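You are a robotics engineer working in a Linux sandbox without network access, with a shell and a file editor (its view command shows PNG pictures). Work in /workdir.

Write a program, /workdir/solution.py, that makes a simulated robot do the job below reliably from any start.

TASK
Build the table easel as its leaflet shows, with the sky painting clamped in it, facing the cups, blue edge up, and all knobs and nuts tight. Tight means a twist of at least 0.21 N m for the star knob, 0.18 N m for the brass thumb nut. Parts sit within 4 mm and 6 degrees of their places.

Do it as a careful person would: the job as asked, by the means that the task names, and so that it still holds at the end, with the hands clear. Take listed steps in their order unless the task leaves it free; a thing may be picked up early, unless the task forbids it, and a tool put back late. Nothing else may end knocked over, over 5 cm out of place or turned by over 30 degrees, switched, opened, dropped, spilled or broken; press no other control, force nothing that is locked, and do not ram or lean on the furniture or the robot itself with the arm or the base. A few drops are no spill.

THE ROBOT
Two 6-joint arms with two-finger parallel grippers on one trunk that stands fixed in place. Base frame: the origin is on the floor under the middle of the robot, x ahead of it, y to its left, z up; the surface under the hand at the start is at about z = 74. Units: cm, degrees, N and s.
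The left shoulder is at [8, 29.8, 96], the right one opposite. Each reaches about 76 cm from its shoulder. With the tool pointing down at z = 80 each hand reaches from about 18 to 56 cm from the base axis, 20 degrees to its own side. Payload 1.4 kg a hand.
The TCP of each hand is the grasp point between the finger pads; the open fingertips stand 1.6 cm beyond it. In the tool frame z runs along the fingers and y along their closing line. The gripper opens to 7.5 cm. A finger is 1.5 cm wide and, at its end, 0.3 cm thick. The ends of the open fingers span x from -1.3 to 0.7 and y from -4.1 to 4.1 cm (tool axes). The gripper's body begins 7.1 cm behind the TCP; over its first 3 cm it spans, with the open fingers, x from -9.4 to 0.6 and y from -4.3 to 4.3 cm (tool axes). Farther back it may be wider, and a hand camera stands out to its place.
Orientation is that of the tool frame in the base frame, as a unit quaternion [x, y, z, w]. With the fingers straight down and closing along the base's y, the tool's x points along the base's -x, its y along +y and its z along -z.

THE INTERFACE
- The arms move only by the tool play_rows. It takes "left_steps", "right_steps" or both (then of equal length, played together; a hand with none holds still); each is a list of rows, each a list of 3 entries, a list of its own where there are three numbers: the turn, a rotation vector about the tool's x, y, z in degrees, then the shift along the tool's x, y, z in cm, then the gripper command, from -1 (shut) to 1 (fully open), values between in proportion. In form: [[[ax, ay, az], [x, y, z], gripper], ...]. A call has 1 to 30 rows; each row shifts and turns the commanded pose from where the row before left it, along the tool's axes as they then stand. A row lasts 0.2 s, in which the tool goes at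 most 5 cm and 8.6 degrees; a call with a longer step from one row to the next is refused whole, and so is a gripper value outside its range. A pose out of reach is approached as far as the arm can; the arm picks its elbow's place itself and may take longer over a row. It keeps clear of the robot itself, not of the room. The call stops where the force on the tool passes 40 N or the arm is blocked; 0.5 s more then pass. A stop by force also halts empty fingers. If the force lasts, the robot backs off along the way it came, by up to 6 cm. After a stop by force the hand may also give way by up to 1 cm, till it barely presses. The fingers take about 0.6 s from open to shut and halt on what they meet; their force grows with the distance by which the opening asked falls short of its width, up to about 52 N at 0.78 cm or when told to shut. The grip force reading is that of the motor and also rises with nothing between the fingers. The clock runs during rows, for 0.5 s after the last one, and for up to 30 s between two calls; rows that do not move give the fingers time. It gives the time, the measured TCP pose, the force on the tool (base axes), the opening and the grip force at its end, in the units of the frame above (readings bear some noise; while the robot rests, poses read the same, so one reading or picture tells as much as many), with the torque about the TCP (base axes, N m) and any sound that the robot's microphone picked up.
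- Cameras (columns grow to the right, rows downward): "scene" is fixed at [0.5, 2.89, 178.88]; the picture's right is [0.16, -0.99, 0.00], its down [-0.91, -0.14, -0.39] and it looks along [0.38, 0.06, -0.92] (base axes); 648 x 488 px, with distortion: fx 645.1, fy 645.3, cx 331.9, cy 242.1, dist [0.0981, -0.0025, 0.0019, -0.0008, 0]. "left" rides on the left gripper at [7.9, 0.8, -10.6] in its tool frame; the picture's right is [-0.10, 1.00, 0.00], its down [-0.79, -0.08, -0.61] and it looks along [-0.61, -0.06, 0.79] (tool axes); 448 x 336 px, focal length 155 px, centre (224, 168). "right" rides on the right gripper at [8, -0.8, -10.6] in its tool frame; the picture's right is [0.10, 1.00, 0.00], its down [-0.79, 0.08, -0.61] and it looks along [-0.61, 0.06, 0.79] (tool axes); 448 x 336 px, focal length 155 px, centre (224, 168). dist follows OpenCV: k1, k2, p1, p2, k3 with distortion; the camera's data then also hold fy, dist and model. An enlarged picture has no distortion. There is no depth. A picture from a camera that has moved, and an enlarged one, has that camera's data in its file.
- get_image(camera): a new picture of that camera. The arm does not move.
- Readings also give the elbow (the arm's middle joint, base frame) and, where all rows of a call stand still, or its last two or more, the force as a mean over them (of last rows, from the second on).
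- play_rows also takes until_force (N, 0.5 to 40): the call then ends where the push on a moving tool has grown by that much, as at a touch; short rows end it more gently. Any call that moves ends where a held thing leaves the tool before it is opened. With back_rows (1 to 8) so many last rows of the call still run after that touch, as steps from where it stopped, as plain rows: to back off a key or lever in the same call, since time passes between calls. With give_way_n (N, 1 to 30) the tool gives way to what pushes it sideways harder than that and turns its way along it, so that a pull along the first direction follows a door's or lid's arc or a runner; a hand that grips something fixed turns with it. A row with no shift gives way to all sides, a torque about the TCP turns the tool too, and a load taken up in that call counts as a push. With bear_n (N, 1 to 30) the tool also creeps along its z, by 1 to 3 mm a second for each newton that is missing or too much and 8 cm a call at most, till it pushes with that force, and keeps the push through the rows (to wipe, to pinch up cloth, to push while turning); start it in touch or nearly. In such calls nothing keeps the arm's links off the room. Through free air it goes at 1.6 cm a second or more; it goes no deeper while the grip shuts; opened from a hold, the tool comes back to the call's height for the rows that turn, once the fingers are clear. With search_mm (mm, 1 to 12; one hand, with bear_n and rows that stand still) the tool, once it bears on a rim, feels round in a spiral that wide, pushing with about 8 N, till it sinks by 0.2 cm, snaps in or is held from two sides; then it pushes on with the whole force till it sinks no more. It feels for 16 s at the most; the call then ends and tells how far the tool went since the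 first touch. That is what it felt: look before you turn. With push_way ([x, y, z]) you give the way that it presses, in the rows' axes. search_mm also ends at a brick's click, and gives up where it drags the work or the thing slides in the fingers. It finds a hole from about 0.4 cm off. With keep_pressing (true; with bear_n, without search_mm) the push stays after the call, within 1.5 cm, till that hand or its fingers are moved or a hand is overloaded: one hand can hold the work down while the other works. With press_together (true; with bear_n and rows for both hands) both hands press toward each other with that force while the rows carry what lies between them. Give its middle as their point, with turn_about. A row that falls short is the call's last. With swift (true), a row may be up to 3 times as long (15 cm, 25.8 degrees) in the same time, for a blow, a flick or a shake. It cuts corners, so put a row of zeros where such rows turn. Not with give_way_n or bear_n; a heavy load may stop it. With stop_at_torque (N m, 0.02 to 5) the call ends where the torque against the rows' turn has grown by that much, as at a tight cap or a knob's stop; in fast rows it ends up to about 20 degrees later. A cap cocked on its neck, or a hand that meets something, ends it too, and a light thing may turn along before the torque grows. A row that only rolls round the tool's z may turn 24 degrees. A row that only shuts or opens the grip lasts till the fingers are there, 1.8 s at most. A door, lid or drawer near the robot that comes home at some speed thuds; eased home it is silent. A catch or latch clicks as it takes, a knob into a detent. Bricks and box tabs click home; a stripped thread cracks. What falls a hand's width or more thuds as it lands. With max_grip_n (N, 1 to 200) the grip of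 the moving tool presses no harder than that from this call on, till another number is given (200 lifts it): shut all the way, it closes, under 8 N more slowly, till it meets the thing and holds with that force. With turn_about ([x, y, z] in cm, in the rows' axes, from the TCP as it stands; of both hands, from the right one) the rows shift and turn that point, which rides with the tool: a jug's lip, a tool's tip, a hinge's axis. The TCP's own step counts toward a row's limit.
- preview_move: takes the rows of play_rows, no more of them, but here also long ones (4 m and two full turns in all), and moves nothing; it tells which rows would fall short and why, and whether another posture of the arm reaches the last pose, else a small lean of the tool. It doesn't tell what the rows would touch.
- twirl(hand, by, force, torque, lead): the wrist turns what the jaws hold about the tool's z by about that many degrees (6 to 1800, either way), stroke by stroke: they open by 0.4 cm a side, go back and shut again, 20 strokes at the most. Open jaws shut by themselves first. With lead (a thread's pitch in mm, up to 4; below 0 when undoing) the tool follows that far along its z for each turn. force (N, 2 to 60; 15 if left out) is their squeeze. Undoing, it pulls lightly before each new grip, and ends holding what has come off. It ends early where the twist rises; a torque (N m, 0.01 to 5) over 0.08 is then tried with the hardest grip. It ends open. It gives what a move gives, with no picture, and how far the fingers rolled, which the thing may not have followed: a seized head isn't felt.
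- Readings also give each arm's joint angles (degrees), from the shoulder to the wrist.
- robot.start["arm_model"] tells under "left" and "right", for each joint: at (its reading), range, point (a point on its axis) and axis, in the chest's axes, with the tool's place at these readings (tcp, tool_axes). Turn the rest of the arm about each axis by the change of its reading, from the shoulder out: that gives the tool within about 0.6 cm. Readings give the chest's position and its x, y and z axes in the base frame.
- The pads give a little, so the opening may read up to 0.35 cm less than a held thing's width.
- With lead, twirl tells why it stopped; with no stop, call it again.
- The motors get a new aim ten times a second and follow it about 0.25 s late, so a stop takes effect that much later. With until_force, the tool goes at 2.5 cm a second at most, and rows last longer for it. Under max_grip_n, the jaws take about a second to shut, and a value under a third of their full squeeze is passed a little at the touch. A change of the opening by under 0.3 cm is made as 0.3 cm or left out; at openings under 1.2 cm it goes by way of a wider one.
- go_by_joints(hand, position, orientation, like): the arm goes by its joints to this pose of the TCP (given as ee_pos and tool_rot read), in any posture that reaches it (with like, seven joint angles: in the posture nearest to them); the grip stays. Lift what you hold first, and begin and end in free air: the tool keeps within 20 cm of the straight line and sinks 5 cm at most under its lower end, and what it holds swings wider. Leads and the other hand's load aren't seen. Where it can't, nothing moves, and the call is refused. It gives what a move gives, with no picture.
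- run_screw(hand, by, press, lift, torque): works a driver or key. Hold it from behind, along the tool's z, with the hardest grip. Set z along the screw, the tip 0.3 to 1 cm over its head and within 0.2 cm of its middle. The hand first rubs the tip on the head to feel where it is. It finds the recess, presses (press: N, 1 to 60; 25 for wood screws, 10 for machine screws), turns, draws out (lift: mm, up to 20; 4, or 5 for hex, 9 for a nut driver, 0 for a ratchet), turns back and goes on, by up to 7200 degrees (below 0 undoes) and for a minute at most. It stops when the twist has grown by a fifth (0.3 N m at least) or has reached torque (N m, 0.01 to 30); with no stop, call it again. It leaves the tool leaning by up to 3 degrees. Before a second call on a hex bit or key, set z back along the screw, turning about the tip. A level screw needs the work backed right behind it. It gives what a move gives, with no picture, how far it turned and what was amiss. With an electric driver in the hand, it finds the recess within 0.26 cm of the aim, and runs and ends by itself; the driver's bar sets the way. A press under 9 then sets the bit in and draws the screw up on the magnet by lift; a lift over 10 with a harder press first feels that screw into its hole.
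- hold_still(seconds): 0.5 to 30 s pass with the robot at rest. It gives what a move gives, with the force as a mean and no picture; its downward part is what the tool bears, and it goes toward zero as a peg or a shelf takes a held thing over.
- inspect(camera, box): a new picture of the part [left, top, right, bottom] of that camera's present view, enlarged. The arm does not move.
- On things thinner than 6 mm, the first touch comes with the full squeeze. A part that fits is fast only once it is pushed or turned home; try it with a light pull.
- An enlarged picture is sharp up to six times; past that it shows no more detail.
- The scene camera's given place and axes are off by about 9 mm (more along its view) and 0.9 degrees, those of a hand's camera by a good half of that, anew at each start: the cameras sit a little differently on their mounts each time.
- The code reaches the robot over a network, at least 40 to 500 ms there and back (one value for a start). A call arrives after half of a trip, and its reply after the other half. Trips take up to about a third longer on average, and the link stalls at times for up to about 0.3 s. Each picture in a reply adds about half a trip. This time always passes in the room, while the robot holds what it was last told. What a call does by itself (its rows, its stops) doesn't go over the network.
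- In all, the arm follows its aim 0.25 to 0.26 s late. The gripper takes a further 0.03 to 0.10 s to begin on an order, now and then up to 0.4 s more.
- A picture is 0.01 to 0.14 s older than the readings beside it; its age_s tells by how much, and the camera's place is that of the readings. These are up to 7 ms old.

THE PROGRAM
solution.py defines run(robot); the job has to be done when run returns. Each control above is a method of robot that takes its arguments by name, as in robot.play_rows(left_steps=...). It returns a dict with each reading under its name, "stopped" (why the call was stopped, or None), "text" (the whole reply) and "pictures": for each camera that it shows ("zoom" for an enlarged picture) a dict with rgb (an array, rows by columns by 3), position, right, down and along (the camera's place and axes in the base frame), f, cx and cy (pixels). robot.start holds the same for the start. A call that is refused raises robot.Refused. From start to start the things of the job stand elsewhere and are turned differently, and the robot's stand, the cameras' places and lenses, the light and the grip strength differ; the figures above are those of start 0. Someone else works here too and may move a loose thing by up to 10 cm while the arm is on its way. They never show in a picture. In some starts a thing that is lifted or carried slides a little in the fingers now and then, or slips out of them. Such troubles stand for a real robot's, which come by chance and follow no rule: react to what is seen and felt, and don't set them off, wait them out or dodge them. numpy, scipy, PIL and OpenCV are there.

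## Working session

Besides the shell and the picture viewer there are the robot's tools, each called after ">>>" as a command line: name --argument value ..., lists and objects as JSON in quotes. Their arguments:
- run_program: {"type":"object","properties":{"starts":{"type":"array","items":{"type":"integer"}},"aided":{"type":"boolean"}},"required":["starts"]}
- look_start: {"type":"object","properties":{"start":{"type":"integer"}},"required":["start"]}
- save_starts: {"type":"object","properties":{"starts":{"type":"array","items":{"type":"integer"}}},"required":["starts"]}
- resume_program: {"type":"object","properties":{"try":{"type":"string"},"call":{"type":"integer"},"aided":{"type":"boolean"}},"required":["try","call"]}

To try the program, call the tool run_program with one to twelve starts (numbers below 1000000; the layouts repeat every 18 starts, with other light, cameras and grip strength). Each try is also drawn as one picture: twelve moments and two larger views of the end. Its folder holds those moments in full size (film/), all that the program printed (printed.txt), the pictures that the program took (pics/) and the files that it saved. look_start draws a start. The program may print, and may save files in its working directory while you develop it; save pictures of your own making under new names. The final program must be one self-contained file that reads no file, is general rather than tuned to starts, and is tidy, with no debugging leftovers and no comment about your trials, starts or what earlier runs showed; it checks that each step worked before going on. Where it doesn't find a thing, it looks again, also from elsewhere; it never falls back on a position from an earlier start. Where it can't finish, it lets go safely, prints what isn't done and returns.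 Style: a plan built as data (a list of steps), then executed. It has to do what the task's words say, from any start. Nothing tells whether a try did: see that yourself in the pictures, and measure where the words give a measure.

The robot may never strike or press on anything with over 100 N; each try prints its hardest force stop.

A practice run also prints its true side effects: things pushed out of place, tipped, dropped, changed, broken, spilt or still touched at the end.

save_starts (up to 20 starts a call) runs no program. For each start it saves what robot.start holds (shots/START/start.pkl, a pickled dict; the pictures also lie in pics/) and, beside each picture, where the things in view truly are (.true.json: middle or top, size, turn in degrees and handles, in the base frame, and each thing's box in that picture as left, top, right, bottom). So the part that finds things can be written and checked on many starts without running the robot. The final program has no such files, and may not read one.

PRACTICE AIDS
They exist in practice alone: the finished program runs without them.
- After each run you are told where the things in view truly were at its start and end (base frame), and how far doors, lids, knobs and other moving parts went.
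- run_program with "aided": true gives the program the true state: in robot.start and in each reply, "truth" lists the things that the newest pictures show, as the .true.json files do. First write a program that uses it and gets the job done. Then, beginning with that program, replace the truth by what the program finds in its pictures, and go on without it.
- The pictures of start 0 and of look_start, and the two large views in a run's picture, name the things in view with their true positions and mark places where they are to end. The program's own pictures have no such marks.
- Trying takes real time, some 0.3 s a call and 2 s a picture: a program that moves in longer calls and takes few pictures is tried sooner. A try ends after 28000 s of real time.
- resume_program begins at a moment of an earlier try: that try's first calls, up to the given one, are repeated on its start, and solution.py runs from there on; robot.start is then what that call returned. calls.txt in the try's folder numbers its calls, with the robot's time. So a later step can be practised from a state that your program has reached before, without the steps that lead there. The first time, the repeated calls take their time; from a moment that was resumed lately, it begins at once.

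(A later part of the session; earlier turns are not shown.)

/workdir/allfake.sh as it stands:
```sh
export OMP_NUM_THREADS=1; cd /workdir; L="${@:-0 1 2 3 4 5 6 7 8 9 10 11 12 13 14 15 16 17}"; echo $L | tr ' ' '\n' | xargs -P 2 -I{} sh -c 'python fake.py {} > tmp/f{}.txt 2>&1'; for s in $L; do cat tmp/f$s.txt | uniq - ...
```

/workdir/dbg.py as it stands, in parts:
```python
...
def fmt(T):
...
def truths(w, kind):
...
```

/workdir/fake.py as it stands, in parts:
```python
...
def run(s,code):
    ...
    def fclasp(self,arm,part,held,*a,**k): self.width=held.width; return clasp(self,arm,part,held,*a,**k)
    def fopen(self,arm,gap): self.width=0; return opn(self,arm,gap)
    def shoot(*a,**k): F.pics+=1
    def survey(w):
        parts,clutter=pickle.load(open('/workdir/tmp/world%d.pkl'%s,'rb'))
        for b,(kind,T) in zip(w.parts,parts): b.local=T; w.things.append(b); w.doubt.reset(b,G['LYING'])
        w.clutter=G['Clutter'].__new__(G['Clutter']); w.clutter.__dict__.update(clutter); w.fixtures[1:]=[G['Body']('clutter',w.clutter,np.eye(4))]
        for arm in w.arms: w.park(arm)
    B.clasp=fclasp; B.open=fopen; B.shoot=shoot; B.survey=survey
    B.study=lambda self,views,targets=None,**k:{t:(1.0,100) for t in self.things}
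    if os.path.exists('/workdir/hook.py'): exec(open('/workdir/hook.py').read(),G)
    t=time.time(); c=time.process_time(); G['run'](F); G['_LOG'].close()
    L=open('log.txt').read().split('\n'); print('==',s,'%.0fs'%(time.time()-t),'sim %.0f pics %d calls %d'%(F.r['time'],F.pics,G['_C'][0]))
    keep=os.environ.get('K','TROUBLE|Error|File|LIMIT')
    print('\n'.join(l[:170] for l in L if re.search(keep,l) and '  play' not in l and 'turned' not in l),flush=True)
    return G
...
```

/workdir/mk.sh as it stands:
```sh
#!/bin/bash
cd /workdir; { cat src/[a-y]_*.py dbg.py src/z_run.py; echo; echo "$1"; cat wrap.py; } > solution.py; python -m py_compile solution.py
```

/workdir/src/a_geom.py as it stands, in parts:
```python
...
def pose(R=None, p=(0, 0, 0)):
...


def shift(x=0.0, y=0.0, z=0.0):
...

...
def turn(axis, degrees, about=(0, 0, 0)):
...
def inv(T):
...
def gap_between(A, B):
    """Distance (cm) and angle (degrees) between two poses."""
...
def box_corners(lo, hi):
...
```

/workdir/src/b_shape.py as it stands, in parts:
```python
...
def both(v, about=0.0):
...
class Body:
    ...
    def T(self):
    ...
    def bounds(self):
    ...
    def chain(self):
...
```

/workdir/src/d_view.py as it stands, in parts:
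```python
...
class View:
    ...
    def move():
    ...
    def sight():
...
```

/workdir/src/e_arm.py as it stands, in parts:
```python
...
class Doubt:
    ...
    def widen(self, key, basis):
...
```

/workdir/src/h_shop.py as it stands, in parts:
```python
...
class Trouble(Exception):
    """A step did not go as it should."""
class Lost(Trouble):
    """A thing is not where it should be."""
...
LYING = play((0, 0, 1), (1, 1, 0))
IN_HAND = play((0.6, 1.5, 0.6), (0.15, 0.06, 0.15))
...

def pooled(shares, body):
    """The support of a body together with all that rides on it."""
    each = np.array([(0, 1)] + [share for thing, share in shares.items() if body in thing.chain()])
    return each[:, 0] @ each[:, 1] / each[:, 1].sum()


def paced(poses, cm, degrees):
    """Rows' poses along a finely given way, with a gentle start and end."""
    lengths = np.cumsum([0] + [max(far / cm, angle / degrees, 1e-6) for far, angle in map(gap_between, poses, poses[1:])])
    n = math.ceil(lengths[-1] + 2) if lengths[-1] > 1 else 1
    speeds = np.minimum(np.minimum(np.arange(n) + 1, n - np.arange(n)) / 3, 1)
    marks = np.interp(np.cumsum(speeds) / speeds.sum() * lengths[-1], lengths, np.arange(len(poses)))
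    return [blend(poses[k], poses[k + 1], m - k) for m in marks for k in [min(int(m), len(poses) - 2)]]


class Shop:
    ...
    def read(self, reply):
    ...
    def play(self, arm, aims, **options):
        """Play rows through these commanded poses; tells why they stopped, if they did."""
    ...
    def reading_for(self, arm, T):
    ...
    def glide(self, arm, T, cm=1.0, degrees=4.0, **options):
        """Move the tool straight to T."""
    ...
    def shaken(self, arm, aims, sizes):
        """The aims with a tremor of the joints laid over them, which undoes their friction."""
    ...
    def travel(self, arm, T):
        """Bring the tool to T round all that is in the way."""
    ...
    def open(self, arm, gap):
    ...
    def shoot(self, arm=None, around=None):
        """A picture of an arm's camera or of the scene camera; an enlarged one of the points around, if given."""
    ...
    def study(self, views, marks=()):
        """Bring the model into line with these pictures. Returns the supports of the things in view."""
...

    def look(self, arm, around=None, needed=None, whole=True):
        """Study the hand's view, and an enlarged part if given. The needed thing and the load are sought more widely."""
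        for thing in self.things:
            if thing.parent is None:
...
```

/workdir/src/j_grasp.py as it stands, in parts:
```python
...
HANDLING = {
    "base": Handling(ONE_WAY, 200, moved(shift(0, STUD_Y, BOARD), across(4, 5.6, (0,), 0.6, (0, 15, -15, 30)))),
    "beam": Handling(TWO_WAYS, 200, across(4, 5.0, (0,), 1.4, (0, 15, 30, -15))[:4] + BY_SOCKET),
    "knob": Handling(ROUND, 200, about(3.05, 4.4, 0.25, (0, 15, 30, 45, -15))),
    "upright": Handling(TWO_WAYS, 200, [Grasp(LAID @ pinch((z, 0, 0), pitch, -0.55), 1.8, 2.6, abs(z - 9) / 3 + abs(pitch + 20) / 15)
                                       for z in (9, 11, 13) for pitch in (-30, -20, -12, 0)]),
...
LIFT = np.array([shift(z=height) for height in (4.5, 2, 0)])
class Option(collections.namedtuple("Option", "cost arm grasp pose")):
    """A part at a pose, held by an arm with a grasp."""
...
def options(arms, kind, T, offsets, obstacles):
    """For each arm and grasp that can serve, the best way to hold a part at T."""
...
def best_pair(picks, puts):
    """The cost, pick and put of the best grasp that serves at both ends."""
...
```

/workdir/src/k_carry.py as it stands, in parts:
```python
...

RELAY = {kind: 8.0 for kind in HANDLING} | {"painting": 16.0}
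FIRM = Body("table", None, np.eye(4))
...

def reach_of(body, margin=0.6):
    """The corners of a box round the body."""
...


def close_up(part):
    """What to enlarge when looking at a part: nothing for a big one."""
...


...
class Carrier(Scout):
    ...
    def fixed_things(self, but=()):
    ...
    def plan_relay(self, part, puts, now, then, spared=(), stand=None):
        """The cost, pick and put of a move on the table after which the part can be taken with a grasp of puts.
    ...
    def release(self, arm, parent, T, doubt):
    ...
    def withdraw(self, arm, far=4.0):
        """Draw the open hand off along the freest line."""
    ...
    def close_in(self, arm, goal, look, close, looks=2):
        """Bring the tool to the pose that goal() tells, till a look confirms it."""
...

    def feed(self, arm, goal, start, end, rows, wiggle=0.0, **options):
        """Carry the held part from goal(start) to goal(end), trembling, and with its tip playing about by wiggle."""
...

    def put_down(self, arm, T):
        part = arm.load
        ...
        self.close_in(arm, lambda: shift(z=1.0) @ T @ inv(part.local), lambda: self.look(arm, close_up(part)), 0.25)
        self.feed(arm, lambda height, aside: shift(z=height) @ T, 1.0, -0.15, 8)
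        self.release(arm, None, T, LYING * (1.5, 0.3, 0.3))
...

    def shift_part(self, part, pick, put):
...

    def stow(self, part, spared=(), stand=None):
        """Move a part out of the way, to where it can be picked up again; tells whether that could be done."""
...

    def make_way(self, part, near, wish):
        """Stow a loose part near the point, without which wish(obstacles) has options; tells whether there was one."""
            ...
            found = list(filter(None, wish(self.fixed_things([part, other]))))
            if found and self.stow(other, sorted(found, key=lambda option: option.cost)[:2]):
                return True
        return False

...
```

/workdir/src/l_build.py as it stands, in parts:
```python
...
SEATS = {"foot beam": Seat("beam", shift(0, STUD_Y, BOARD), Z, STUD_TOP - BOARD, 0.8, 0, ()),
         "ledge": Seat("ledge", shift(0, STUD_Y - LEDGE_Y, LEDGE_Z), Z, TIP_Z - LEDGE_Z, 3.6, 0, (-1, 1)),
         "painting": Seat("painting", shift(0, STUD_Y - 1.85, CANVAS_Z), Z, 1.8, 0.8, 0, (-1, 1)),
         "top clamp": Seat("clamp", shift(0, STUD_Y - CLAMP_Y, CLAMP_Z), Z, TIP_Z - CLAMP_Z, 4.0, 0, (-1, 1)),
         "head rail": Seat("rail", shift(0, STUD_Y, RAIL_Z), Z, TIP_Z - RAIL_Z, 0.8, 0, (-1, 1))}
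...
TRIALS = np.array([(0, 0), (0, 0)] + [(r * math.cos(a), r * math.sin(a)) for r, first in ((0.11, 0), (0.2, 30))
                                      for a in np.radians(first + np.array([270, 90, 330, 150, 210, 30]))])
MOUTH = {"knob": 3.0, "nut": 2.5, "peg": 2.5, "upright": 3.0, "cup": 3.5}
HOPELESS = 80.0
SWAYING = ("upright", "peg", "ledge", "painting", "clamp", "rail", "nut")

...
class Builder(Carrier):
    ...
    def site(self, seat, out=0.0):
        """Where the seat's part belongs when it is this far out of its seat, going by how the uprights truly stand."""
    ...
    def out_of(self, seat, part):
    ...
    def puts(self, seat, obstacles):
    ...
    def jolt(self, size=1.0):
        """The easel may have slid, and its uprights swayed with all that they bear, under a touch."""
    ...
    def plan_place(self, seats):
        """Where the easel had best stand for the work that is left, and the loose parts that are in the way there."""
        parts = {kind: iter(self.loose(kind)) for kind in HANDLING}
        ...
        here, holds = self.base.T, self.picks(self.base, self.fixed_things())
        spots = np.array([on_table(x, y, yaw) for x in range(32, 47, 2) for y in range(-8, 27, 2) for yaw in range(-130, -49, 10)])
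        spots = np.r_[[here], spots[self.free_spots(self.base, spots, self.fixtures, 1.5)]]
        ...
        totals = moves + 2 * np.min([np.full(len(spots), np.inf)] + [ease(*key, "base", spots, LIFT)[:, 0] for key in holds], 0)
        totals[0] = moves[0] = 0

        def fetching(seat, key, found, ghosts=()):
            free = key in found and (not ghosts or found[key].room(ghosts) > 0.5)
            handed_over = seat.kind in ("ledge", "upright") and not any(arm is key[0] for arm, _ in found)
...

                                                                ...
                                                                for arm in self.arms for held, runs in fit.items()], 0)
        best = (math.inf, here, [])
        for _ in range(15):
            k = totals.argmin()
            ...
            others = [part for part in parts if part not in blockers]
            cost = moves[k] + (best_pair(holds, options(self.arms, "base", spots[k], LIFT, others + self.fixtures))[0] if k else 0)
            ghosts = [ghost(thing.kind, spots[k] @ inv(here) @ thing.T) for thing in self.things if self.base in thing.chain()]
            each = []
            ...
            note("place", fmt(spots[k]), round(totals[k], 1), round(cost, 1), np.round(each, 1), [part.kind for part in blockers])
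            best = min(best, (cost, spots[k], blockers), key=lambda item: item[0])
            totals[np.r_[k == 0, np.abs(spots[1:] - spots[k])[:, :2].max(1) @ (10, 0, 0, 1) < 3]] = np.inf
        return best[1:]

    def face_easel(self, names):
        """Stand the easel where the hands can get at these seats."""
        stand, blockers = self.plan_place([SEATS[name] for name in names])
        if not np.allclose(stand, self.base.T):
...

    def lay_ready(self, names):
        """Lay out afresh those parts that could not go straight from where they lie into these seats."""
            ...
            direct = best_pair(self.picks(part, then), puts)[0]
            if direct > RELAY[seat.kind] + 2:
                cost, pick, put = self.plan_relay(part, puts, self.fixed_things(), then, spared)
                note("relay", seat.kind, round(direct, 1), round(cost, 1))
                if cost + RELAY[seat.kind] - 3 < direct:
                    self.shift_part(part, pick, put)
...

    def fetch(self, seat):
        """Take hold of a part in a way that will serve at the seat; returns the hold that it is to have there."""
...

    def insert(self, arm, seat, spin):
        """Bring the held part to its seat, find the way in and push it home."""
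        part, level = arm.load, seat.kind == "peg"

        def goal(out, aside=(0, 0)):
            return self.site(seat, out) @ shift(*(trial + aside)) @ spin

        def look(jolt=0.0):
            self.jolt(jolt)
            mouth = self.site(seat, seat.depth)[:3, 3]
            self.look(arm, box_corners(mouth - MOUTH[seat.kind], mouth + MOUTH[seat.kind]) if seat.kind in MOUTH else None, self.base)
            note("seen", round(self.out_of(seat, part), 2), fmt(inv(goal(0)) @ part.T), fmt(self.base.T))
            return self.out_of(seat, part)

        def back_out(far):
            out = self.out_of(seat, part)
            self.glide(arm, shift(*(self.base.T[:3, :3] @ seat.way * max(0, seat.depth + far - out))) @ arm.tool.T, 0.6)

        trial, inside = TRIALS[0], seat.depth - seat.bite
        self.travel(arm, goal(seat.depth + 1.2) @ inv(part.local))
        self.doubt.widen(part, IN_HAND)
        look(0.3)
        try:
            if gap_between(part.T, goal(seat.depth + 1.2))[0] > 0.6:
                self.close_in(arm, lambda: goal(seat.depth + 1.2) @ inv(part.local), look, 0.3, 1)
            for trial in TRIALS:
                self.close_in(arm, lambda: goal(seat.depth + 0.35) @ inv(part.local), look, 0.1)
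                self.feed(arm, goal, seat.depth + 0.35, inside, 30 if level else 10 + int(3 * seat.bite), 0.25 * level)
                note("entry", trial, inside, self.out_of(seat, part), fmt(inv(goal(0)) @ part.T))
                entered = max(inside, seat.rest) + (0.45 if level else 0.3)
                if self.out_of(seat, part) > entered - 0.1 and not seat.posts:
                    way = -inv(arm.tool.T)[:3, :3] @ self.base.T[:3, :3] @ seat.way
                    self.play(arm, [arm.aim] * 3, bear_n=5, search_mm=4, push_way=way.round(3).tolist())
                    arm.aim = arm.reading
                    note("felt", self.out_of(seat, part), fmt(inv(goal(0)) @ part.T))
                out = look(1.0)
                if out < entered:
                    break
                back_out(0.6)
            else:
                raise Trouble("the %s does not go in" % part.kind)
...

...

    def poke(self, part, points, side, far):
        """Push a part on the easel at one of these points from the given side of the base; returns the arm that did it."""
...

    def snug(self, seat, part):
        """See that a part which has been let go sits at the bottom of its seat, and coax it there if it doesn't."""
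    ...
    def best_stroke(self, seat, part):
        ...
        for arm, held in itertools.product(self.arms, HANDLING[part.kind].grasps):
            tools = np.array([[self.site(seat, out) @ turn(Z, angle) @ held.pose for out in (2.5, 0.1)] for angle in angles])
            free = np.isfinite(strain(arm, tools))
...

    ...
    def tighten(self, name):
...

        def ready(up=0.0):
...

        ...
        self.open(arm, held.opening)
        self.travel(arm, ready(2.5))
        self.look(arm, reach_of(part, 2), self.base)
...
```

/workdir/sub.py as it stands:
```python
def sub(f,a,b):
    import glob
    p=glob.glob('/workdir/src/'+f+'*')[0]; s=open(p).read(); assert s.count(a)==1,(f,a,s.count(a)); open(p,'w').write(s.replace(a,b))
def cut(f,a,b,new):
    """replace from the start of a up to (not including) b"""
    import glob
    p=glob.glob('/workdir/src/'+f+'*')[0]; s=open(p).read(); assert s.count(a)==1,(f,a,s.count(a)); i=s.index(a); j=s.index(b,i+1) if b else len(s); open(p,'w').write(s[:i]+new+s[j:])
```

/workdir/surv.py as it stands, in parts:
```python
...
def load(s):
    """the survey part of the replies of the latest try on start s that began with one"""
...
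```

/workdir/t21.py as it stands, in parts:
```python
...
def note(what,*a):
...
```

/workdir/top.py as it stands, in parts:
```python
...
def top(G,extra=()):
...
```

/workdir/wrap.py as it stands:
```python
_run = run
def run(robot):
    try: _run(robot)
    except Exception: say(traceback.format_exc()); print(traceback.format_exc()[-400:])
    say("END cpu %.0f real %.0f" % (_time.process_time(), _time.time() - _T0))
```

```bash
cd /workdir; cat > e5.py <<'E'
exec(open('sub.py').read())
cut('k_','    def stow(self','    def make_way(','''    def plan_stow(self, part, spared, stand=None):
        """The pick and put that take a part out of the way, to where it can be picked up again."""
        anyhow = {(arm, held): Option(0.0, arm, held, None) for arm in self.arms for held in HANDLING[part.kind].grasps}
        return self.plan_relay(part, anyhow, self.fixed_things(), self.fixed_things(), spared, stand)[1:]

''')
sub('k_','''            if found and self.stow(other, sorted(found, key=lambda option: option.cost)[:2]):
                return True
''','''            pick, put = self.plan_stow(other, sorted(found, key=lambda option: option.cost)[:2]) if found else (None, None)
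            if pick:
                self.shift_part(other, pick, put)
                return True
''')
sub('k_','RELAY = {kind: 8.0 for kind in HANDLING} | {"painting": 16.0}','RELAY = {kind: 11.0 for kind in HANDLING} | {"peg": 15.0, "painting": 20.0}')
sub('l_','''            cost = moves[k] + (best_pair(holds, options(self.arms, "base", spots[k], LIFT, others + self.fixtures))[0] if k else 0)
''','''            cost, *move = best_pair(holds, options(self.arms, "base", spots[k], LIFT, others + self.fixtures)) if k else (0, None, None)
            cost += moves[k]
''')
sub('l_','''            best = min(best, (cost, spots[k], blockers), key=lambda item: item[0])
''','''            if cost < best[0] and all(self.plan_stow(part, move, spots[k])[0] for part in blockers):
                best = (cost, move, blockers)
''')
sub('l_','best = (math.inf, here, [])','best = (math.inf, (None, None), [])')
sub('l_','"""Where the easel had best stand for the work that is left, and the loose parts that are in the way there."""','"""The pick and put that stand the easel best for the work that is left, and the loose parts in the way there."""')
sub('l_','for _ in range(15):','for _ in range(25):')
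cut('l_','        stand, blockers = self.plan_place(','    def lay_ready(','''        move, blockers = self.plan_place([SEATS[name] for name in names])
        for part in blockers:
            pick, put = self.plan_stow(part, move, move[1].pose)
            if pick is None:
                raise Trouble("the %s can't be moved out of the easel's way" % part.kind)
            self.shift_part(part, pick, put)
        if move[0]:
            self.shift_part(self.base, *move)

''')
sub('l_','if direct > RELAY[seat.kind] + 2:','if direct > RELAY[seat.kind]:')
sub('l_','if cost + RELAY[seat.kind] - 3 < direct:','if cost + RELAY[seat.kind] - 2 < direct:')
E
python e5.py; ./mk.sh; K='TROUBLE|Error|File|LIMIT|shift|touch|place' N=36 ./allfake.sh 4 17 14 15| cut -c1-190
```

```text
done
== 4 57s sim 1377 pics 281 calls 512
  10 #2 shift beam right 6 [ 24. -12.  74.] [  0.   0. -75.]
 422 #161 place [40.  6. 74.] [  0.   0. -80.] 44.6 94.4 [ 1.1 11.7  2.9 10.3 12.4 23.   3.   6.1  0.7 11.5  2.4  3.7] []
 422 #161 place [39.14  7.73 74.  ] [ -0.   -0.  -90.6] 48.1 92.1 [ 0.9 12.1  2.3 10.2 17.8 23.1  4.3 14.   0.7  0.7  2.5  3.5] []
 422 #161 place [40. 10. 74.] [  0.   0. -70.] 55.2 77.1 [ 2.2 11.8  3.3 10.4 12.   3.5  2.9  3.8  1.6  3.1  2.3  3.7] ['upright']
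 422 #161 place [40.  6. 74.] [  0.   0. -50.] 55.8 78.3 [ 2.7 12.8  4.3 10.1 11.9  3.1  1.6  1.6  0.7  6.9  2.   4. ] ['rail']
 422 #161 place [40. 12. 74.] [  0.   0. -80.] 60.0 82.1 [11.7 12.2  2.4 10.4 15.4  3.8  3.4  6.4] ['upright']
 422 #161 place [38. -8. 74.] [  -0.   -0. -100.] 62.1 79.7 [ 0.9  0.7  1.9  8.6 14.2 22.1 13.4] ['clamp']
 422 #161 place [42. -2. 74.] [  0.   0. -80.] 65.6 87.2 [ 1.1  0.9  2.1  9.  11.8 23.  11. ] ['clamp', 'nut']
 422 #161 place [36. -6. 74.] [  0.   0. -90.] 65.6 84.8 [ 1.1  0.9  3.  17.1 11.9 22.6] ['clamp', 'rail']
 422 #161 place [38. -4. 74.] [  0.   0. -80.] 65.7 79.5 [ 1.4  1.   2.2 11.8 11.8 23. ] ['clamp', 'rail']
 422 #161 place [42.  2. 74.] [  0.   0. -70.] 65.9 80.5 [ 1.5  1.1  2.2  9.7 11.8 23.   3. ] ['clamp', 'nut']
 422 #161 place [36. -2. 74.] [  0.   0. -90.] 66.1 85.2 [ 1.1  0.8  3.  17.1 12.  23. ] ['clamp', 'rail']
 422 #161 place [38. -8. 74.] [  0.   0. -80.] 66.1 81.4 [ 1.6  1.2  2.2 13.4 11.7 22.9] ['clamp', 'rail']
 422 #161 place [36.  0. 74.] [  0.   0. -80.] 66.1 83.6 [ 1.4  1.   2.2 17.  11.8 22.2] ['clamp', 'rail']
 422 #161 place [44. -2. 74.] [  0.   0. -70.] 66.2 79.9 [ 1.6  1.2  2.2  8.9 11.7 22.9  2.9] ['clamp', 'nut']
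 422 #161 place [38.  4. 74.] [  0.   0. -60.] 66.4 80.5 [ 2.5  2.3  3.7 11.7 11.7 21. ] ['clamp', 'rail']
 422 #161 place [34. -6. 74.] [  -0.   -0. -100.] 68.0 110.0 [ 1.   0.7 80. ] ['clamp', 'rail']
 422 #161 place [40. -4. 74.] [  0.   0. -90.] 68.1 90.5 [ 1.   0.8  2.   8.9 12.2 23.1 14.2] ['clamp', 'nut']
 422 #161 place [38.  2. 74.] [  0.   0. -90.] 68.1 78.4 [ 1.   0.7  2.  10.3 13.3 23.1] ['clamp', 'rail']
 422 #161 place [34. -2. 74.] [  -0.   -0. -100.] 69.0 109.7 [ 1.   0.7 80. ] ['clamp', 'rail']
 422 #161 place [46. -2. 74.] [  0.   0. -60.] 69.4 79.1 [ 2.3  2.   2.2  9.  11.6  3.1  2.8  2.5  0.7 12.   2. ] ['clamp', 'nut']
 422 #161 place [40. -8. 74.] [  0.   0. -90.] 69.6 90.9 [ 1.1  0.8  2.   8.7 11.9 23.1 14.3] ['clamp', 'nut']
 422 #161 place [38.  6. 74.] [  0.   0. -70.] 70.2 96.4 [ 1.6 12.   3.4 14.6 11.8 21.4] ['peg', 'rail']
 422 #161 place [36.  6. 74.] [  0.   0. -80.] 70.4 98.2 [ 1.2 11.8  2.8 17.1 12.2 21.6] ['peg', 'rail']
 422 #161 place [36. -4. 74.] [  0.   0. -70.] 72.2 86.1 [ 2.4  2.1  2.4 17.  11.6 22.4] ['clamp', 'rail']
 422 #161 place [34.  2. 74.] [  0.   0. -60.] 72.6 88.2 [ 2.7  2.6  4.4 18.1 12.5 20.5] ['clamp', 'rail']
 422 #161 shift rail left 0 [24. -3. 74.] [  0.   0. -75.]
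 460 #174 shift base left 0 [40.  6. 74.] [  0.   0. -50.]
 691 #242 shift ledge left 6 [45. 36. 74.] [ 0.  0. 45.]
Not done: ('tighten', 'right nut') a pose is out of the right arm's reach
== 17 55s sim 1149 pics 246 calls 426
 199 #78 touch knob right [56.07 -8.65 77.02] [-98.1 127.9 -10.9] [[-0.0, -0.0, -0.4], [-2.8, -1.1, -0.4]]
 373 #150 place [44.  8. 74.] [  0.   0. -60.] 47.4 100.4 [ 4.8 12.2 16.1  1.8  1.  22.4  4.   1.6  3.1 11.7  2.6  1.8] ['upright']
 373 #150 place [46.  4. 74.] [  0.   0. -60.] 48.1 93.6 [ 2.   7.  15.9  1.8  0.9 22.9  5.1  1.6  3.1 12.   2.5  1.8] ['clamp']
 373 #150 place [44.  4. 74.] [  0.   0. -50.] 49.2 95.2 [ 2.7  5.2 15.9  1.6  0.7 22.4 13.   1.4  3.1 12. ] ['clamp']
 373 #150 place [46.  0. 74.] [  0.   0. -60.] 49.8 95.1 [ 2.2  2.2 15.9  1.7  0.8 22.8 13.1  1.5  3.  12.   2.5] ['clamp']
 373 #150 place [42.  8. 74.] [  0.   0. -50.] 49.8 94.5 [ 3.7 12.7 15.9  1.7  0.9 21.1  2.8  1.5  3.1 11.6  2.5] ['upright']
 373 #150 place [46.  2. 74.] [  0.   0. -70.] 50.6 94.5 [ 1.3  1.3 16.   1.9  1.  23.  13.3  1.7  3.1 12.   2.7] ['clamp']
 373 #150 place [46. -2. 74.] [  0.   0. -70.] 51.5 89.4 [ 1.5  1.4 16.   1.8  1.  22.9 13.2  2.3  3.1  3.7  2.6  1.8] ['clamp']
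 373 #150 place [44.  8. 74.] [  0.   0. -80.] 52.5 91.1 [ 1.  11.6 15.9  2.1  2.8 23.2 14.1  3. ] ['upright']
 373 #150 place [46.  0. 74.] [  0.   0. -80.] 54.7 95.8 [ 1.1  1.2 16.   1.8  1.2 23.1 14.3  3.8  3.1 12.1] ['clamp']
 373 #150 place [34.  4. 74.] [  0.   0. -80.] 55.2 122.2 [ 1.5  2.5 17.  80. ] ['peg']
 373 #150 place [46.  4. 74.] [  0.   0. -80.] 55.5 96.9 [ 2.1  1.1 16.   2.   1.9 23.1 14.6  3.6  3.1 12. ] ['clamp']
 373 #150 place [34.  6. 74.] [  0.   0. -90.] 56.4 90.2 [ 1.1 12.3 17.3 18.7  3.8  4.1  5.4  3.1  3. ] ['peg']
 373 #150 place [38. 20. 74.] [  0.   0. -50.] 57.5 99.5 [12.6 12.4 12.4  1.8 12.2  3.9  2.8  1.7 11.5] ['upright', 'upright']
 373 #150 place [40. 18. 74.] [  0.   0. -60.] 58.0 99.6 [12.  12.3 12.5  1.9 12.4  4.   2.9  1.8 11.6] ['upright', 'upright']
 373 #150 place [42. 12. 74.] [  0.   0. -60.] 58.2 94.5 [12.3 12.  16.1  1.9  1.1  3.8  2.8  1.7  3.1 11.5] ['upright', 'upright']
 373 #150 place [38.  6. 74.] [  0.   0. -90.] 58.5 90.6 [ 1.  11.7 14.7  2.3  4.8 23.1  5.6  3.1  3.1] ['peg']
 373 #150 place [38. 16. 74.] [  0.   0. -50.] 58.6 92.6 [12.7 12.6 12.9  1.8  1.8  3.8  2.7  1.5  3.1 11.5] ['upright', 'upright']
 373 #150 place [40. 12. 74.] [  0.   0. -50.] 59.3 95.1 [12.7 12.7 16.1  1.8  1.4  3.6  2.6  1.4  3.  11.6] ['upright', 'upright']
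 373 #150 place [44. 10. 74.] [  0.   0. -70.] 60.7 94.1 [11.8 11.7 16.   2.   1.2 23.1] ['upright', 'upright']
 373 #150 place [42. 14. 74.] [  0.   0. -70.] 60.8 92.4 [11.8 11.7 16.   2.   2.1  4.   2.9  1.9 11.6] ['upright', 'upright']
 373 #150 place [32.  2. 74.] [  -0.   -0. -100.] 60.9 103.9 [ 1.   1.6 80. ] ['peg']
 373 #150 place [38. 14. 74.] [  0.   0. -60.] 60.9 90.0 [12.5 12.1 16.   1.9  1.1  3.9  2.8  1.7  3.1  1.5  3.1  2. ] ['upright', 'upright']
 373 #150 place [36. 24. 74.] [  0.   0. -50.] 61.3 90.6 [12.4 13.6 11.8  1.9 13.9  4.1  2.9  1.8] ['upright', 'upright']
 373 #150 place [38. 22. 74.] [  0.   0. -60.] 61.7 90.8 [11.9 13.2 11.4  2.  14.9  4.1  2.9  2. ] ['upright', 'upright']
 373 #150 place [44.  6. 74.] [  0.   0. -70.] 61.8 97.6 [ 2.2 11.8 16.   1.9  1.1 23.  13.3] ['upright', 'clamp']
 373 #150 shift clamp right 16 [27. -3. 74.] [  0.   0. -75.]
 403 #161 shift base left 3 [46. -2. 74.] [  0.   0. -70.]
 439 #173 touch peg right [64.72 -5.51 80.26] [ 55.5 134.   32.1] [[-0.0, -0.0, -0.4], [-2.8, -1.2, -0.4]]
 468 #182 shift peg right 7 [ 48. -21.  74.] [ 0.  0. 15.]
 499 #193 shift painting left 13 [ 27. -27.  74.] [  0.   0. -75.]
1145 #422 TROUBLE tighten a pose is out of the right arm's reach
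done
== 14 71s sim 1358 pics 270 calls 495
 362 #144 place [36.36  2.97 74.  ] [ -0.   -0.  -90.6] 42.8 85.8 [ 0.8  1.   2.3 16.6 13.5 23.   4.3 12.7  0.6  2.2  4.   4.7] []
 362 #144 place [40.  0. 74.] [  0.   0. -80.] 45.6 91.6 [ 1.   1.1  2.4 11.7 11.9 23.1  9.5 12.6  0.6 11.6] []
 362 #144 place [40.  4. 74.] [  0.   0. -80.] 46.1 93.6 [ 0.9  1.1  2.4 16.4 12.  23.1  6.6 12.7  0.6 11.6] []
 362 #144 place [42.  0. 74.] [  0.   0. -70.] 46.1 87.6 [ 1.5  1.5  2.5  9.1 11.7 22.9  5.  12.5  0.6 11.6  2.5] []
 362 #144 place [38.  4. 74.] [  0.   0. -70.] 46.6 92.5 [ 1.6  2.8  2.6  8.7 11.8 21.5 13.2 12.5  0.6 11.5] []
 362 #144 place [38.  0. 74.] [  0.   0. -70.] 46.8 91.5 [ 1.8  1.9  2.6  7.6 11.7 22.1 13.1 12.4  0.6 11.5] []
 362 #144 place [36. -2. 74.] [  0.   0. -80.] 46.8 87.7 [ 1.3  1.3  2.5 11.2 11.8 22.7  5.9 12.5  0.6 11.6] []
 362 #144 place [36.  0. 74.] [  0.   0. -90.] 46.9 93.2 [ 0.8  1.   3.3 17.1 12.3 23.2  4.4 12.8  0.6 11.6] []
 362 #144 place [36.  6. 74.] [  0.   0. -80.] 47.4 90.7 [ 1.  11.8  2.4 17.1 12.2 21.6  6.4 12.6] []
 362 #144 place [38.  2. 74.] [  0.   0. -60.] 48.4 89.1 [ 2.4  2.7  2.9  5.5 11.6 21.1 12.4 12.3  0.6 11.6] []
 362 #144 place [40.  2. 74.] [  0.   0. -90.] 50.1 94.8 [ 0.8  0.9  2.3 16.4 13.9 23.1  5.3 13.8  0.6 11.6] []
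 362 #144 place [34.  2. 74.] [  0.   0. -80.] 50.4 95.7 [ 1.3  1.3  7.6 80. ] []
 362 #144 place [40.  4. 74.] [  0.   0. -50.] 50.8 86.9 [ 2.9  2.8  4.8  5.5 11.7 21.   2.9 12.2  0.6 11.5  2.8  2.4] []
 362 #144 place [34.  0. 74.] [  0.   0. -70.] 51.0 92.8 [ 2.2  2.4  2.7 80. ] []
 362 #144 place [34.  4. 74.] [  0.   0. -70.] 51.1 92.2 [ 2.   2.   2.6 80. ] []
 362 #144 place [38.  6. 74.] [  0.   0. -90.] 51.8 94.2 [ 0.7 11.7  2.3 16.6 15.6 23.1  5.5 13.1] []
 362 #144 place [34.  2. 74.] [  0.   0. -60.] 51.9 90.6 [ 2.5  2.8  4.5 18.4 12.5 20.5 12.  12. ] []
 362 #144 place [38.  0. 74.] [  -0.   -0. -100.] 52.8 91.2 [ 0.7  0.8  2.2 11.5 17.9 23.   4.2 12.6  0.6 11.5] []
 362 #144 place [34.  6. 74.] [  0.   0. -90.] 55.5 98.0 [ 0.8 12.3  7.2 18.7 14.6 22.   4.2 12.6] []
 362 #144 place [34.  0. 74.] [  -0.   -0. -100.] 56.0 87.4 [ 0.7  0.9 80. ] []
 362 #144 place [40.  8. 74.] [  0.   0. -70.] 57.0 87.0 [ 1.1 11.8  2.5 16.3 11.9 21.8  4.9] ['upright']
 362 #144 place [36. -4. 74.] [  0.   0. -90.] 57.1 91.5 [ 0.9  1.1  3.4 17.1 11.9 22.7  4.5 12.7] ['clamp']
 362 #144 place [42.  4. 74.] [  0.   0. -70.] 57.3 95.4 [ 1.2  5.8  2.5 16.3 11.8 23.   5.1 12.5] ['nut']
 362 #144 place [32. -2. 74.] [  0.   0. -90.] 57.4 87.9 [ 1.   1.1 80. ] []
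 362 #144 place [42. -4. 74.] [  0.   0. -70.] 57.5 91.6 [ 1.7  1.7  2.6  8.3 11.7 22.9 13.2 12.4] ['clamp']
 362 #144 shift rail right 17 [ 24. -21.  74.] [  0.   0. -75.]
 607 #214 shift ledge left 12 [33. 36. 74.] [  -0.   -0. -120.]
1298 #477 TROUBLE mount there is no free way for the left arm
1322 #485 TROUBLE mount there is no free way for the right arm
done
== 15 60s sim 1343 pics 276 calls 503
 387 #149 place [43.65  5.09 74.  ] [  0.    0.  -89.9] 49.5 92.3 [ 1.5  1.1  2.8  1.8 17.8 23.2 16.8 17.6  0.8  3.5  3.2  2.2] []
 387 #149 place [42. -2. 74.] [  0.   0. -80.] 50.4 77.4 [ 2.2  1.4  4.1  2.  11.8  3.3 13.4 12.7  0.7  3.5  3.   2. ] ['clamp']
 387 #149 place [42.  2. 74.] [  0.   0. -80.] 50.7 73.3 [ 1.9  1.3  4.1  2.1 11.9  3.4 13.4  8.6  0.8  3.4  3.1  2.1] ['clamp']
 387 #149 place [42.  0. 74.] [  0.   0. -70.] 51.5 69.5 [ 3.5  1.8  4.2  2.2 11.7  3.2 13.2  3.4  0.8  3.4  2.9  1.9] ['clamp']
 387 #149 place [42. -4. 74.] [  0.   0. -70.] 52.2 70.5 [ 3.8  2.   4.2  2.  11.7  3.2 13.2  6.   0.8  3.6  2.9] ['clamp']
 387 #149 place [38.  0. 74.] [  0.   0. -70.] 52.4 70.7 [ 4.   2.2  4.2  2.3 11.7  3.2 13.1  3.3  0.8  3.4  3.3  1.9] ['clamp']
 387 #149 place [42. -2. 74.] [  0.   0. -60.] 52.8 70.8 [ 4.5  2.9  4.7  2.1 11.5  3.1 13.   3.1  0.8  3.5  2.8  1.7] ['clamp']
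 387 #149 place [40.  2. 74.] [  0.   0. -60.] 53.0 70.0 [ 4.4  2.8  4.3  2.3 11.6  3.1 12.9  2.6  0.8  3.5  2.8  1.8] ['clamp']
 387 #149 place [42. -6. 74.] [  0.   0. -80.] 53.4 69.5 [ 2.5  1.5  4.1  1.8 11.8  3.3 13.3 13.3] ['clamp']
 387 #149 place [38. -2. 74.] [  0.   0. -60.] 53.4 70.7 [ 4.6  3.1  4.7  2.3 11.5  3.  12.8  2.4  0.8  3.4  3.2  1.7] ['clamp']
 387 #149 place [42.  4. 74.] [  0.   0. -70.] 55.1 80.1 [ 3.   1.5  4.2  2.2 11.8 23.  13.2] ['peg']
 387 #149 place [38.  4. 74.] [  0.   0. -80.] 55.1 69.2 [ 2.2  1.4  3.8  2.7 12.   3.4  7.9  4.8  0.8  3.4  3.5  2.1] ['peg']
 387 #149 place [42.  6. 74.] [  0.   0. -80.] 55.8 76.4 [ 1.7 11.6  3.4  2.6 12.5 23.2] ['peg']
 387 #149 place [38.  6. 74.] [  0.   0. -70.] 55.9 70.9 [ 3.5  3.9  4.2  2.5 11.8  3.3 13.2  3.   0.8  3.4] ['peg']
 387 #149 place [40.  6. 74.] [  0.   0. -60.] 56.8 71.5 [ 4.2  5.3  4.3  2.4 11.7  3.2 12.7  2.4  0.8  3.4] ['peg']
 387 #149 place [42.  0. 74.] [  0.   0. -90.] 56.8 65.8 [ 1.6  1.2  3.4  1.9 13.8  3.6  6.2  7.3  0.8  3.4  3.2  2.2] ['clamp']
 387 #149 place [42. -4. 74.] [  0.   0. -90.] 56.8 66.0 [ 1.6  1.2  4.   1.6 12.6  3.4 15.3  7.1  0.9] ['clamp']
 387 #149 place [42.  6. 74.] [  0.   0. -50.] 57.2 69.6 [ 4.6  4.3  4.5  2.2 11.6 21.2] ['peg']
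 387 #149 place [36.  6. 74.] [  0.   0. -60.] 57.3 77.2 [ 4.5  2.9  4.3 16.8 12.2  3.2 12.2] ['peg']
 387 #149 place [36.  2. 74.] [  0.   0. -60.] 57.5 77.3 [ 4.6  3.1  4.6 16.8 11.9  3.1 12.2] ['peg']
 387 #149 place [36.  4. 74.] [  0.   0. -90.] 57.8 67.3 [ 1.7  1.4  9.5  3.5 13.8  3.5  3.9  4.5  0.8  3.4] ['peg']
 387 #149 place [38.  6. 74.] [  0.   0. -50.] 57.9 65.9 [ 4.6  3.3  5.4 16.1 12.5  3. ] ['peg']
 387 #149 place [34.  6. 74.] [  0.   0. -70.] 58.2 114.1 [ 4.   2.1  6.7 80. ] ['peg']
 387 #149 place [44. 12. 74.] [  0.   0. -80.] 59.7 85.7 [11.6 11.5  2.9  2.6 16.2 23.4] ['upright']
 387 #149 place [42. -8. 74.] [  0.   0. -70.] 60.7 71.9 [ 4.   2.3  5.1  2.  11.6  3.1 13.1 12.6] ['clamp']
 387 #149 shift clamp right 16 [ 45. -21.  74.] [  -0.   -0. -165.]
 416 #160 shift base left 1 [42.  0. 74.] [  0.   0. -90.]
 451 #172 shift ledge left 6 [48. 42. 74.] [0. 0. 0.]
```

```bash
cd /workdir; cat > e6.py <<'E'
exec(open('sub.py').read())
sub('l_','for x in range(32, 47, 2)','for x in range(32, 45, 2)')
sub('l_','''        totals[0] = moves[0] = 0
''','''        totals[0] = moves[0] = 0
        far = 1.5 * np.maximum(0, spots[:, 0, 3] - 41)
        totals, moves = totals + far, moves + far
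''')
sub('l_','for out in (2.5, 0.1)] for angle in angles])','for out in (seat.rest + 2.2, 0.1)] for angle in angles])')
sub('l_','self.travel(arm, ready(2.5))','self.travel(arm, ready(2.0))')
cut('h_','    def look(self',None,'''    def look(self, arm, around=None, needed=None, whole=True, afar=None):
        """Study the hand's view, and the parts of it and of the scene camera's that show the points around and afar.

        The needed thing and the load are sought more widely."""
        for thing in self.things:
            if thing.parent is None:
                self.doubt.widen(thing, LYING * (0.1, 0.03, 0.03))
        self.doubt.widen(self.scene, play(0.02, 0.03))
        views = [self.shoot(arm)] if whole else []
        views += [self.shoot(camera, P) for camera, P in ((arm, around), (None, afar)) if P is not None]
        shares = self.study(views)
        if needed and afar is None and pooled(shares, needed) is None:
            views.append(self.shoot(None, reach_of(needed, 6)))
            shares = self.study(views)
        for body, doubt in ((needed, LYING * (5, 1.2, 1.2)), (arm.load, 4 * IN_HAND)):
            if body and (pooled(shares, body) or 1) < 0.55:
                self.doubt.widen(body, doubt)
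                shares = self.study(views)
        if needed and (pooled(shares, needed) or 1) < 0.45:
            raise Lost(needed)
        return shares
''')
cut('h_','def pooled(','def paced(','''def pooled(shares, body):
    """The support of a body together with all that rides on it; None where they are out of sight."""
    each = np.array([share for thing, share in shares.items() if body in thing.chain()])
    return (each[:, 0] @ each[:, 1] + 0.01) / (each[:, 1].sum() + 1) if len(each) else None


def reach_of(body, margin=0.6):
    """The corners of a box round the body."""
    lo, hi = body.bounds()
    return box_corners(lo - margin, hi + margin)


''')
cut('k_','def reach_of(','def close_up(','')
cut('k_','    def feed(','    def put_down(','''    def feed(self, arm, goal, start, end, rows, wiggle=(0, 0, 0)):
        """Carry the held part from goal(start) to goal(end), trembling, and wiggled along its x and y and about its z."""
        steps = np.arange(1, rows + 1)
        sizes = np.minimum(1, np.minimum(steps, rows - steps) / 3)
        asides = wiggle * sizes[:, None] * np.sin(steps[:, None] * np.pi / (3, 7, 4))
        aims = [self.reading_for(arm, goal(start + (end - start) * min(1, k / (rows - 2))) @ shift(x, y) @ turn(Z, yaw) @ inv(arm.load.local))
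                for k, (x, y, yaw) in zip(steps, asides)]
        return self.play(arm, self.shaken(arm, aims, 0.8 * sizes))

''')
sub('k_','lambda height, aside: shift(z=height) @ T','lambda height: shift(z=height) @ T')
cut('l_','    def insert(','    def poke(','''    def insert(self, arm, seat, spin):
        """Bring the held part to its seat, find the way in and push it on till it may be let go."""
        part, wiggle = arm.load, WIGGLES.get(seat.kind)

        def goal(out):
            return self.site(seat, out) @ shift(*trial) @ spin

        def look(jolt=0.0):
            self.jolt(jolt)
            mouth = box_corners(*both(MOUTH.get(seat.kind, 4.0), self.site(seat, seat.depth)[:3, 3]))
            self.look(arm, mouth if seat.kind in MOUTH else None, self.base, afar=np.r_[mouth, reach_of(part, 1.5)])
            note("seen", round(self.out_of(seat, part), 2), fmt(inv(goal(0)) @ part.T), fmt(self.base.T))
            return self.out_of(seat, part)

        def enter():
            self.close_in(arm, lambda: goal(seat.depth + 0.35) @ inv(part.local), look, 0.1)
            self.feed(arm, goal, seat.depth + 0.35, inside, *((26, wiggle) if wiggle else (10 + int(3 * seat.bite),)))
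            note("entry", trial, inside, self.out_of(seat, part), fmt(inv(goal(0)) @ part.T))
            return look(1.0) < max(inside, seat.rest) + (0.45 if wiggle else 0.3)

        def back_out(far):
            far = max(0, seat.depth + far - self.out_of(seat, part))
            self.glide(arm, shift(*(self.base.T[:3, :3] @ seat.way * far)) @ arm.tool.T, 0.6)

        trial, inside = TRIALS[0], seat.depth - seat.bite
        self.travel(arm, goal(seat.depth + 1.2) @ inv(part.local))
        self.doubt.widen(part, IN_HAND)
        look(0.3)
        try:
            if gap_between(part.T, goal(seat.depth + 1.2))[0] > 0.6:
                self.close_in(arm, lambda: goal(seat.depth + 1.2) @ inv(part.local), look, 0.3, 1)
            for trial in TRIALS:
                if enter():
                    break
                back_out(0.6)
            else:
                raise Trouble("the %s does not go in" % part.kind)
        except Trouble:
            if arm.load:
                back_out(1.5)
            raise
        trial, out, stalls = TRIALS[0], self.out_of(seat, part), 0
        seen, last = out, SINKS.get(seat.kind, seat.rest)
        while out > last + 0.2 and stalls < (8 if seat.kind == "peg" else 3):
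            stop = out - 1.4 if out > last + 1.4 else last - 0.2
            self.feed(arm, goal, out, stop, *((24, 0.7 * wiggle) if wiggle else (8,)))
            note("down", round(stop, 2), fmt(inv(goal(0)) @ part.T))
            stalled = self.out_of(seat, part) > max(stop, last) + 0.45
            out, stalls = stop, stalls + (stalled or stop < last)
            if stalled or stop < last or stop < seen - 5 or seat.kind == "peg":
                out = seen = look(0.5)
                if stop < last and out < last + {"peg": 0.2, "clamp": 0.95, "upright": 0.5}.get(seat.kind, 0.35):
                    break

    def mount(self, name):
        """Fetch a part and leave it in the named seat."""
        seat = SEATS[name]
        if name not in self.seated:
            put = self.fetch(seat)
            arm, part = put.arm, put.arm.load
            spin = min(HANDLING[seat.kind].turns, key=lambda T: gap_between(self.site(seat) @ T, put.pose)[1])
            self.insert(arm, seat, spin)
            if seat.kind == "upright":
                self.release(arm, self.base, self.site(seat, 0.5) @ spin, play(1, (0.03, 0.03, 0.8)))
                self.posts[np.sign(seat.pose[0, 3])] = part
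            else:
                self.release(arm, self.base, self.site(seat, self.out_of(seat, part)) @ spin, play((1.2, 0.5, 0.5), (0.08, 0.08, 0.2)))
            self.jolt(0.5)
            self.seated[name] = part
            self.withdraw(arm)
            shares = self.look(arm, close_up(part), self.base, afar=reach_of(part, 3))
            note("seated", name, fmt(inv(self.site(seat) @ spin) @ part.T), shares.get(part), truths(self, seat.kind))
        self.snug(seat, self.seated[name])

''')
sub('l_','HOPELESS = 80.0\n','''WIGGLES = {"peg": np.array([0.25, 0.15, 0]), "upright": np.array([0.08, 0.08, 3.0])}
SINKS = {"upright": 2.0}
HOPELESS = 80.0
''')
E
python e6.py; sed -n '/def site/,/def out_of/p' src/l_build.py | head -3; ./mk.sh; K='TROUBLE|Error|File|LIMIT|down|entry' N=30 ./allfake.sh 8| cut -c1-110
```

```text
    def site(self, seat, out=0.0):
        """Where the seat's part belongs when it is this far out of its seat, going by how the uprights truly stand."""
        T = shift(*(seat.way * out)) @ seat.pose
solution.py", line 1956, in insert
    if enter():
  File "solution.py", line 1940, in enter
    self.feed(arm, goal, seat.depth + 0.35, inside, *((26, wiggle) if wiggle else (10 + int(3 * seat.bite),)))
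                                                                      ^^^^^^
ValueError: The truth value of an array with more than one element is ambiguous. Use a.any() or a.all()

== 8 43s sim 459 pics 105 calls 182
  39 #11 entry [0. 0.] 4.2 4.2001001004787355 [ 0.  -0.   4.2] [0. 0. 0.]
  41 #12 down 2.8 [0.  0.  2.8] [0. 0. 0.]
  43 #13 down 1.4 [0.  0.  1.4] [0. 0. 0.]
  46 #14 down 0.0 [0. 0. 0.] [0. 0. 0.]
  76 #25 entry [0. 0.] 0.44999999999999996 0.44989999288947047 [0.   0.   0.45] [ 0. -0.  0.]
 233 #90 entry [0. 0.] 0.44999999999999996 0.4500097554587086 [0.   0.   0.45] [-0. -0.  0.]
  File "solution.py", line 2235, in run
  File "solution.py", line 2226, in run
  File "solution.py", line 2213, in attempt
  File "solution.py", line 1985, in mount
  File "solution.py", line 1956, in insert
  File "solution.py", line 1940, in enter
ValueError: The truth value of an array with more than one element is ambiguous. Use a.any() or a.all()
```

```bash
cd /workdir; cat > e7.py <<'E'
exec(open('sub.py').read())
sub('l_','WIGGLES = {"peg": np.array([0.25, 0.15, 0]), "upright": np.array([0.08, 0.08, 3.0])}','WIGGLES = {"peg": (0.25, 0.15, 0), "upright": (0.08, 0.08, 3.0)}')
sub('l_','(24, 0.7 * wiggle)','(24, np.multiply(0.7, wiggle))')
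sub('l_','stop = out - 1.4 if out > last + 1.4 else last - 0.2','stop = out - 1.3 if out > last + 1.6 else last - 0.2')
E
python e7.py; ./mk.sh; K='TROUBLE|Error|File|LIMIT' N=30 ./allfake.sh 8 17| cut -c1-110; grep -n "STEP" runs/033_start56/log.txt runs/033_start63/log.txt | grep "STEP 8"
```

```text
Not done: ('mount', 'right upright') the upright does not sit in its place
== 8 45s sim 774 pics 205 calls 337
 539 #217 TROUBLE mount the upright does not sit in its place
Not done: ('mount', 'right upright') the upright does not sit in its place
== 17 57s sim 899 pics 225 calls 376
 665 #256 TROUBLE mount the upright does not sit in its place
runs/033_start56/log.txt:496: 833 #383 STEP 8 mount right upright cpu 64 real 706
runs/033_start63/log.txt:532: 979 #413 STEP 8 mount right upright cpu 73 real 760
```

```bash
cd /workdir; cat > e8.py <<'E'
exec(open('sub.py').read())
sub('l_','self.site(seat, 0.5) @ spin, play(1, (0.03, 0.03, 0.8))','self.site(seat, 0.8) @ spin, play(1, (0.03, 0.03, 1.0))')
E
python e8.py; python - <<'E'
s=open('fake.py').read()
s=s.replace("    B.clasp=fclasp;","""    rel=B.release
    def frel(self,arm,parent,T,doubt):
        part=arm.load; rel(self,arm,parent,T,doubt)
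        if part.kind=='upright' and parent: part.local[2,3]=G['FOOT']
    B.release=frel
    B.clasp=fclasp;""")
open('fake.py','w').write(s)
E
./mk.sh; K='TROUBLE|Error|File|LIMIT' N=30 ./allfake.sh 8 17| cut -c1-110
```

```text
done
== 8 58s sim 1288 pics 356 calls 490

done
== 17 71s sim 1495 pics 388 calls 576
```

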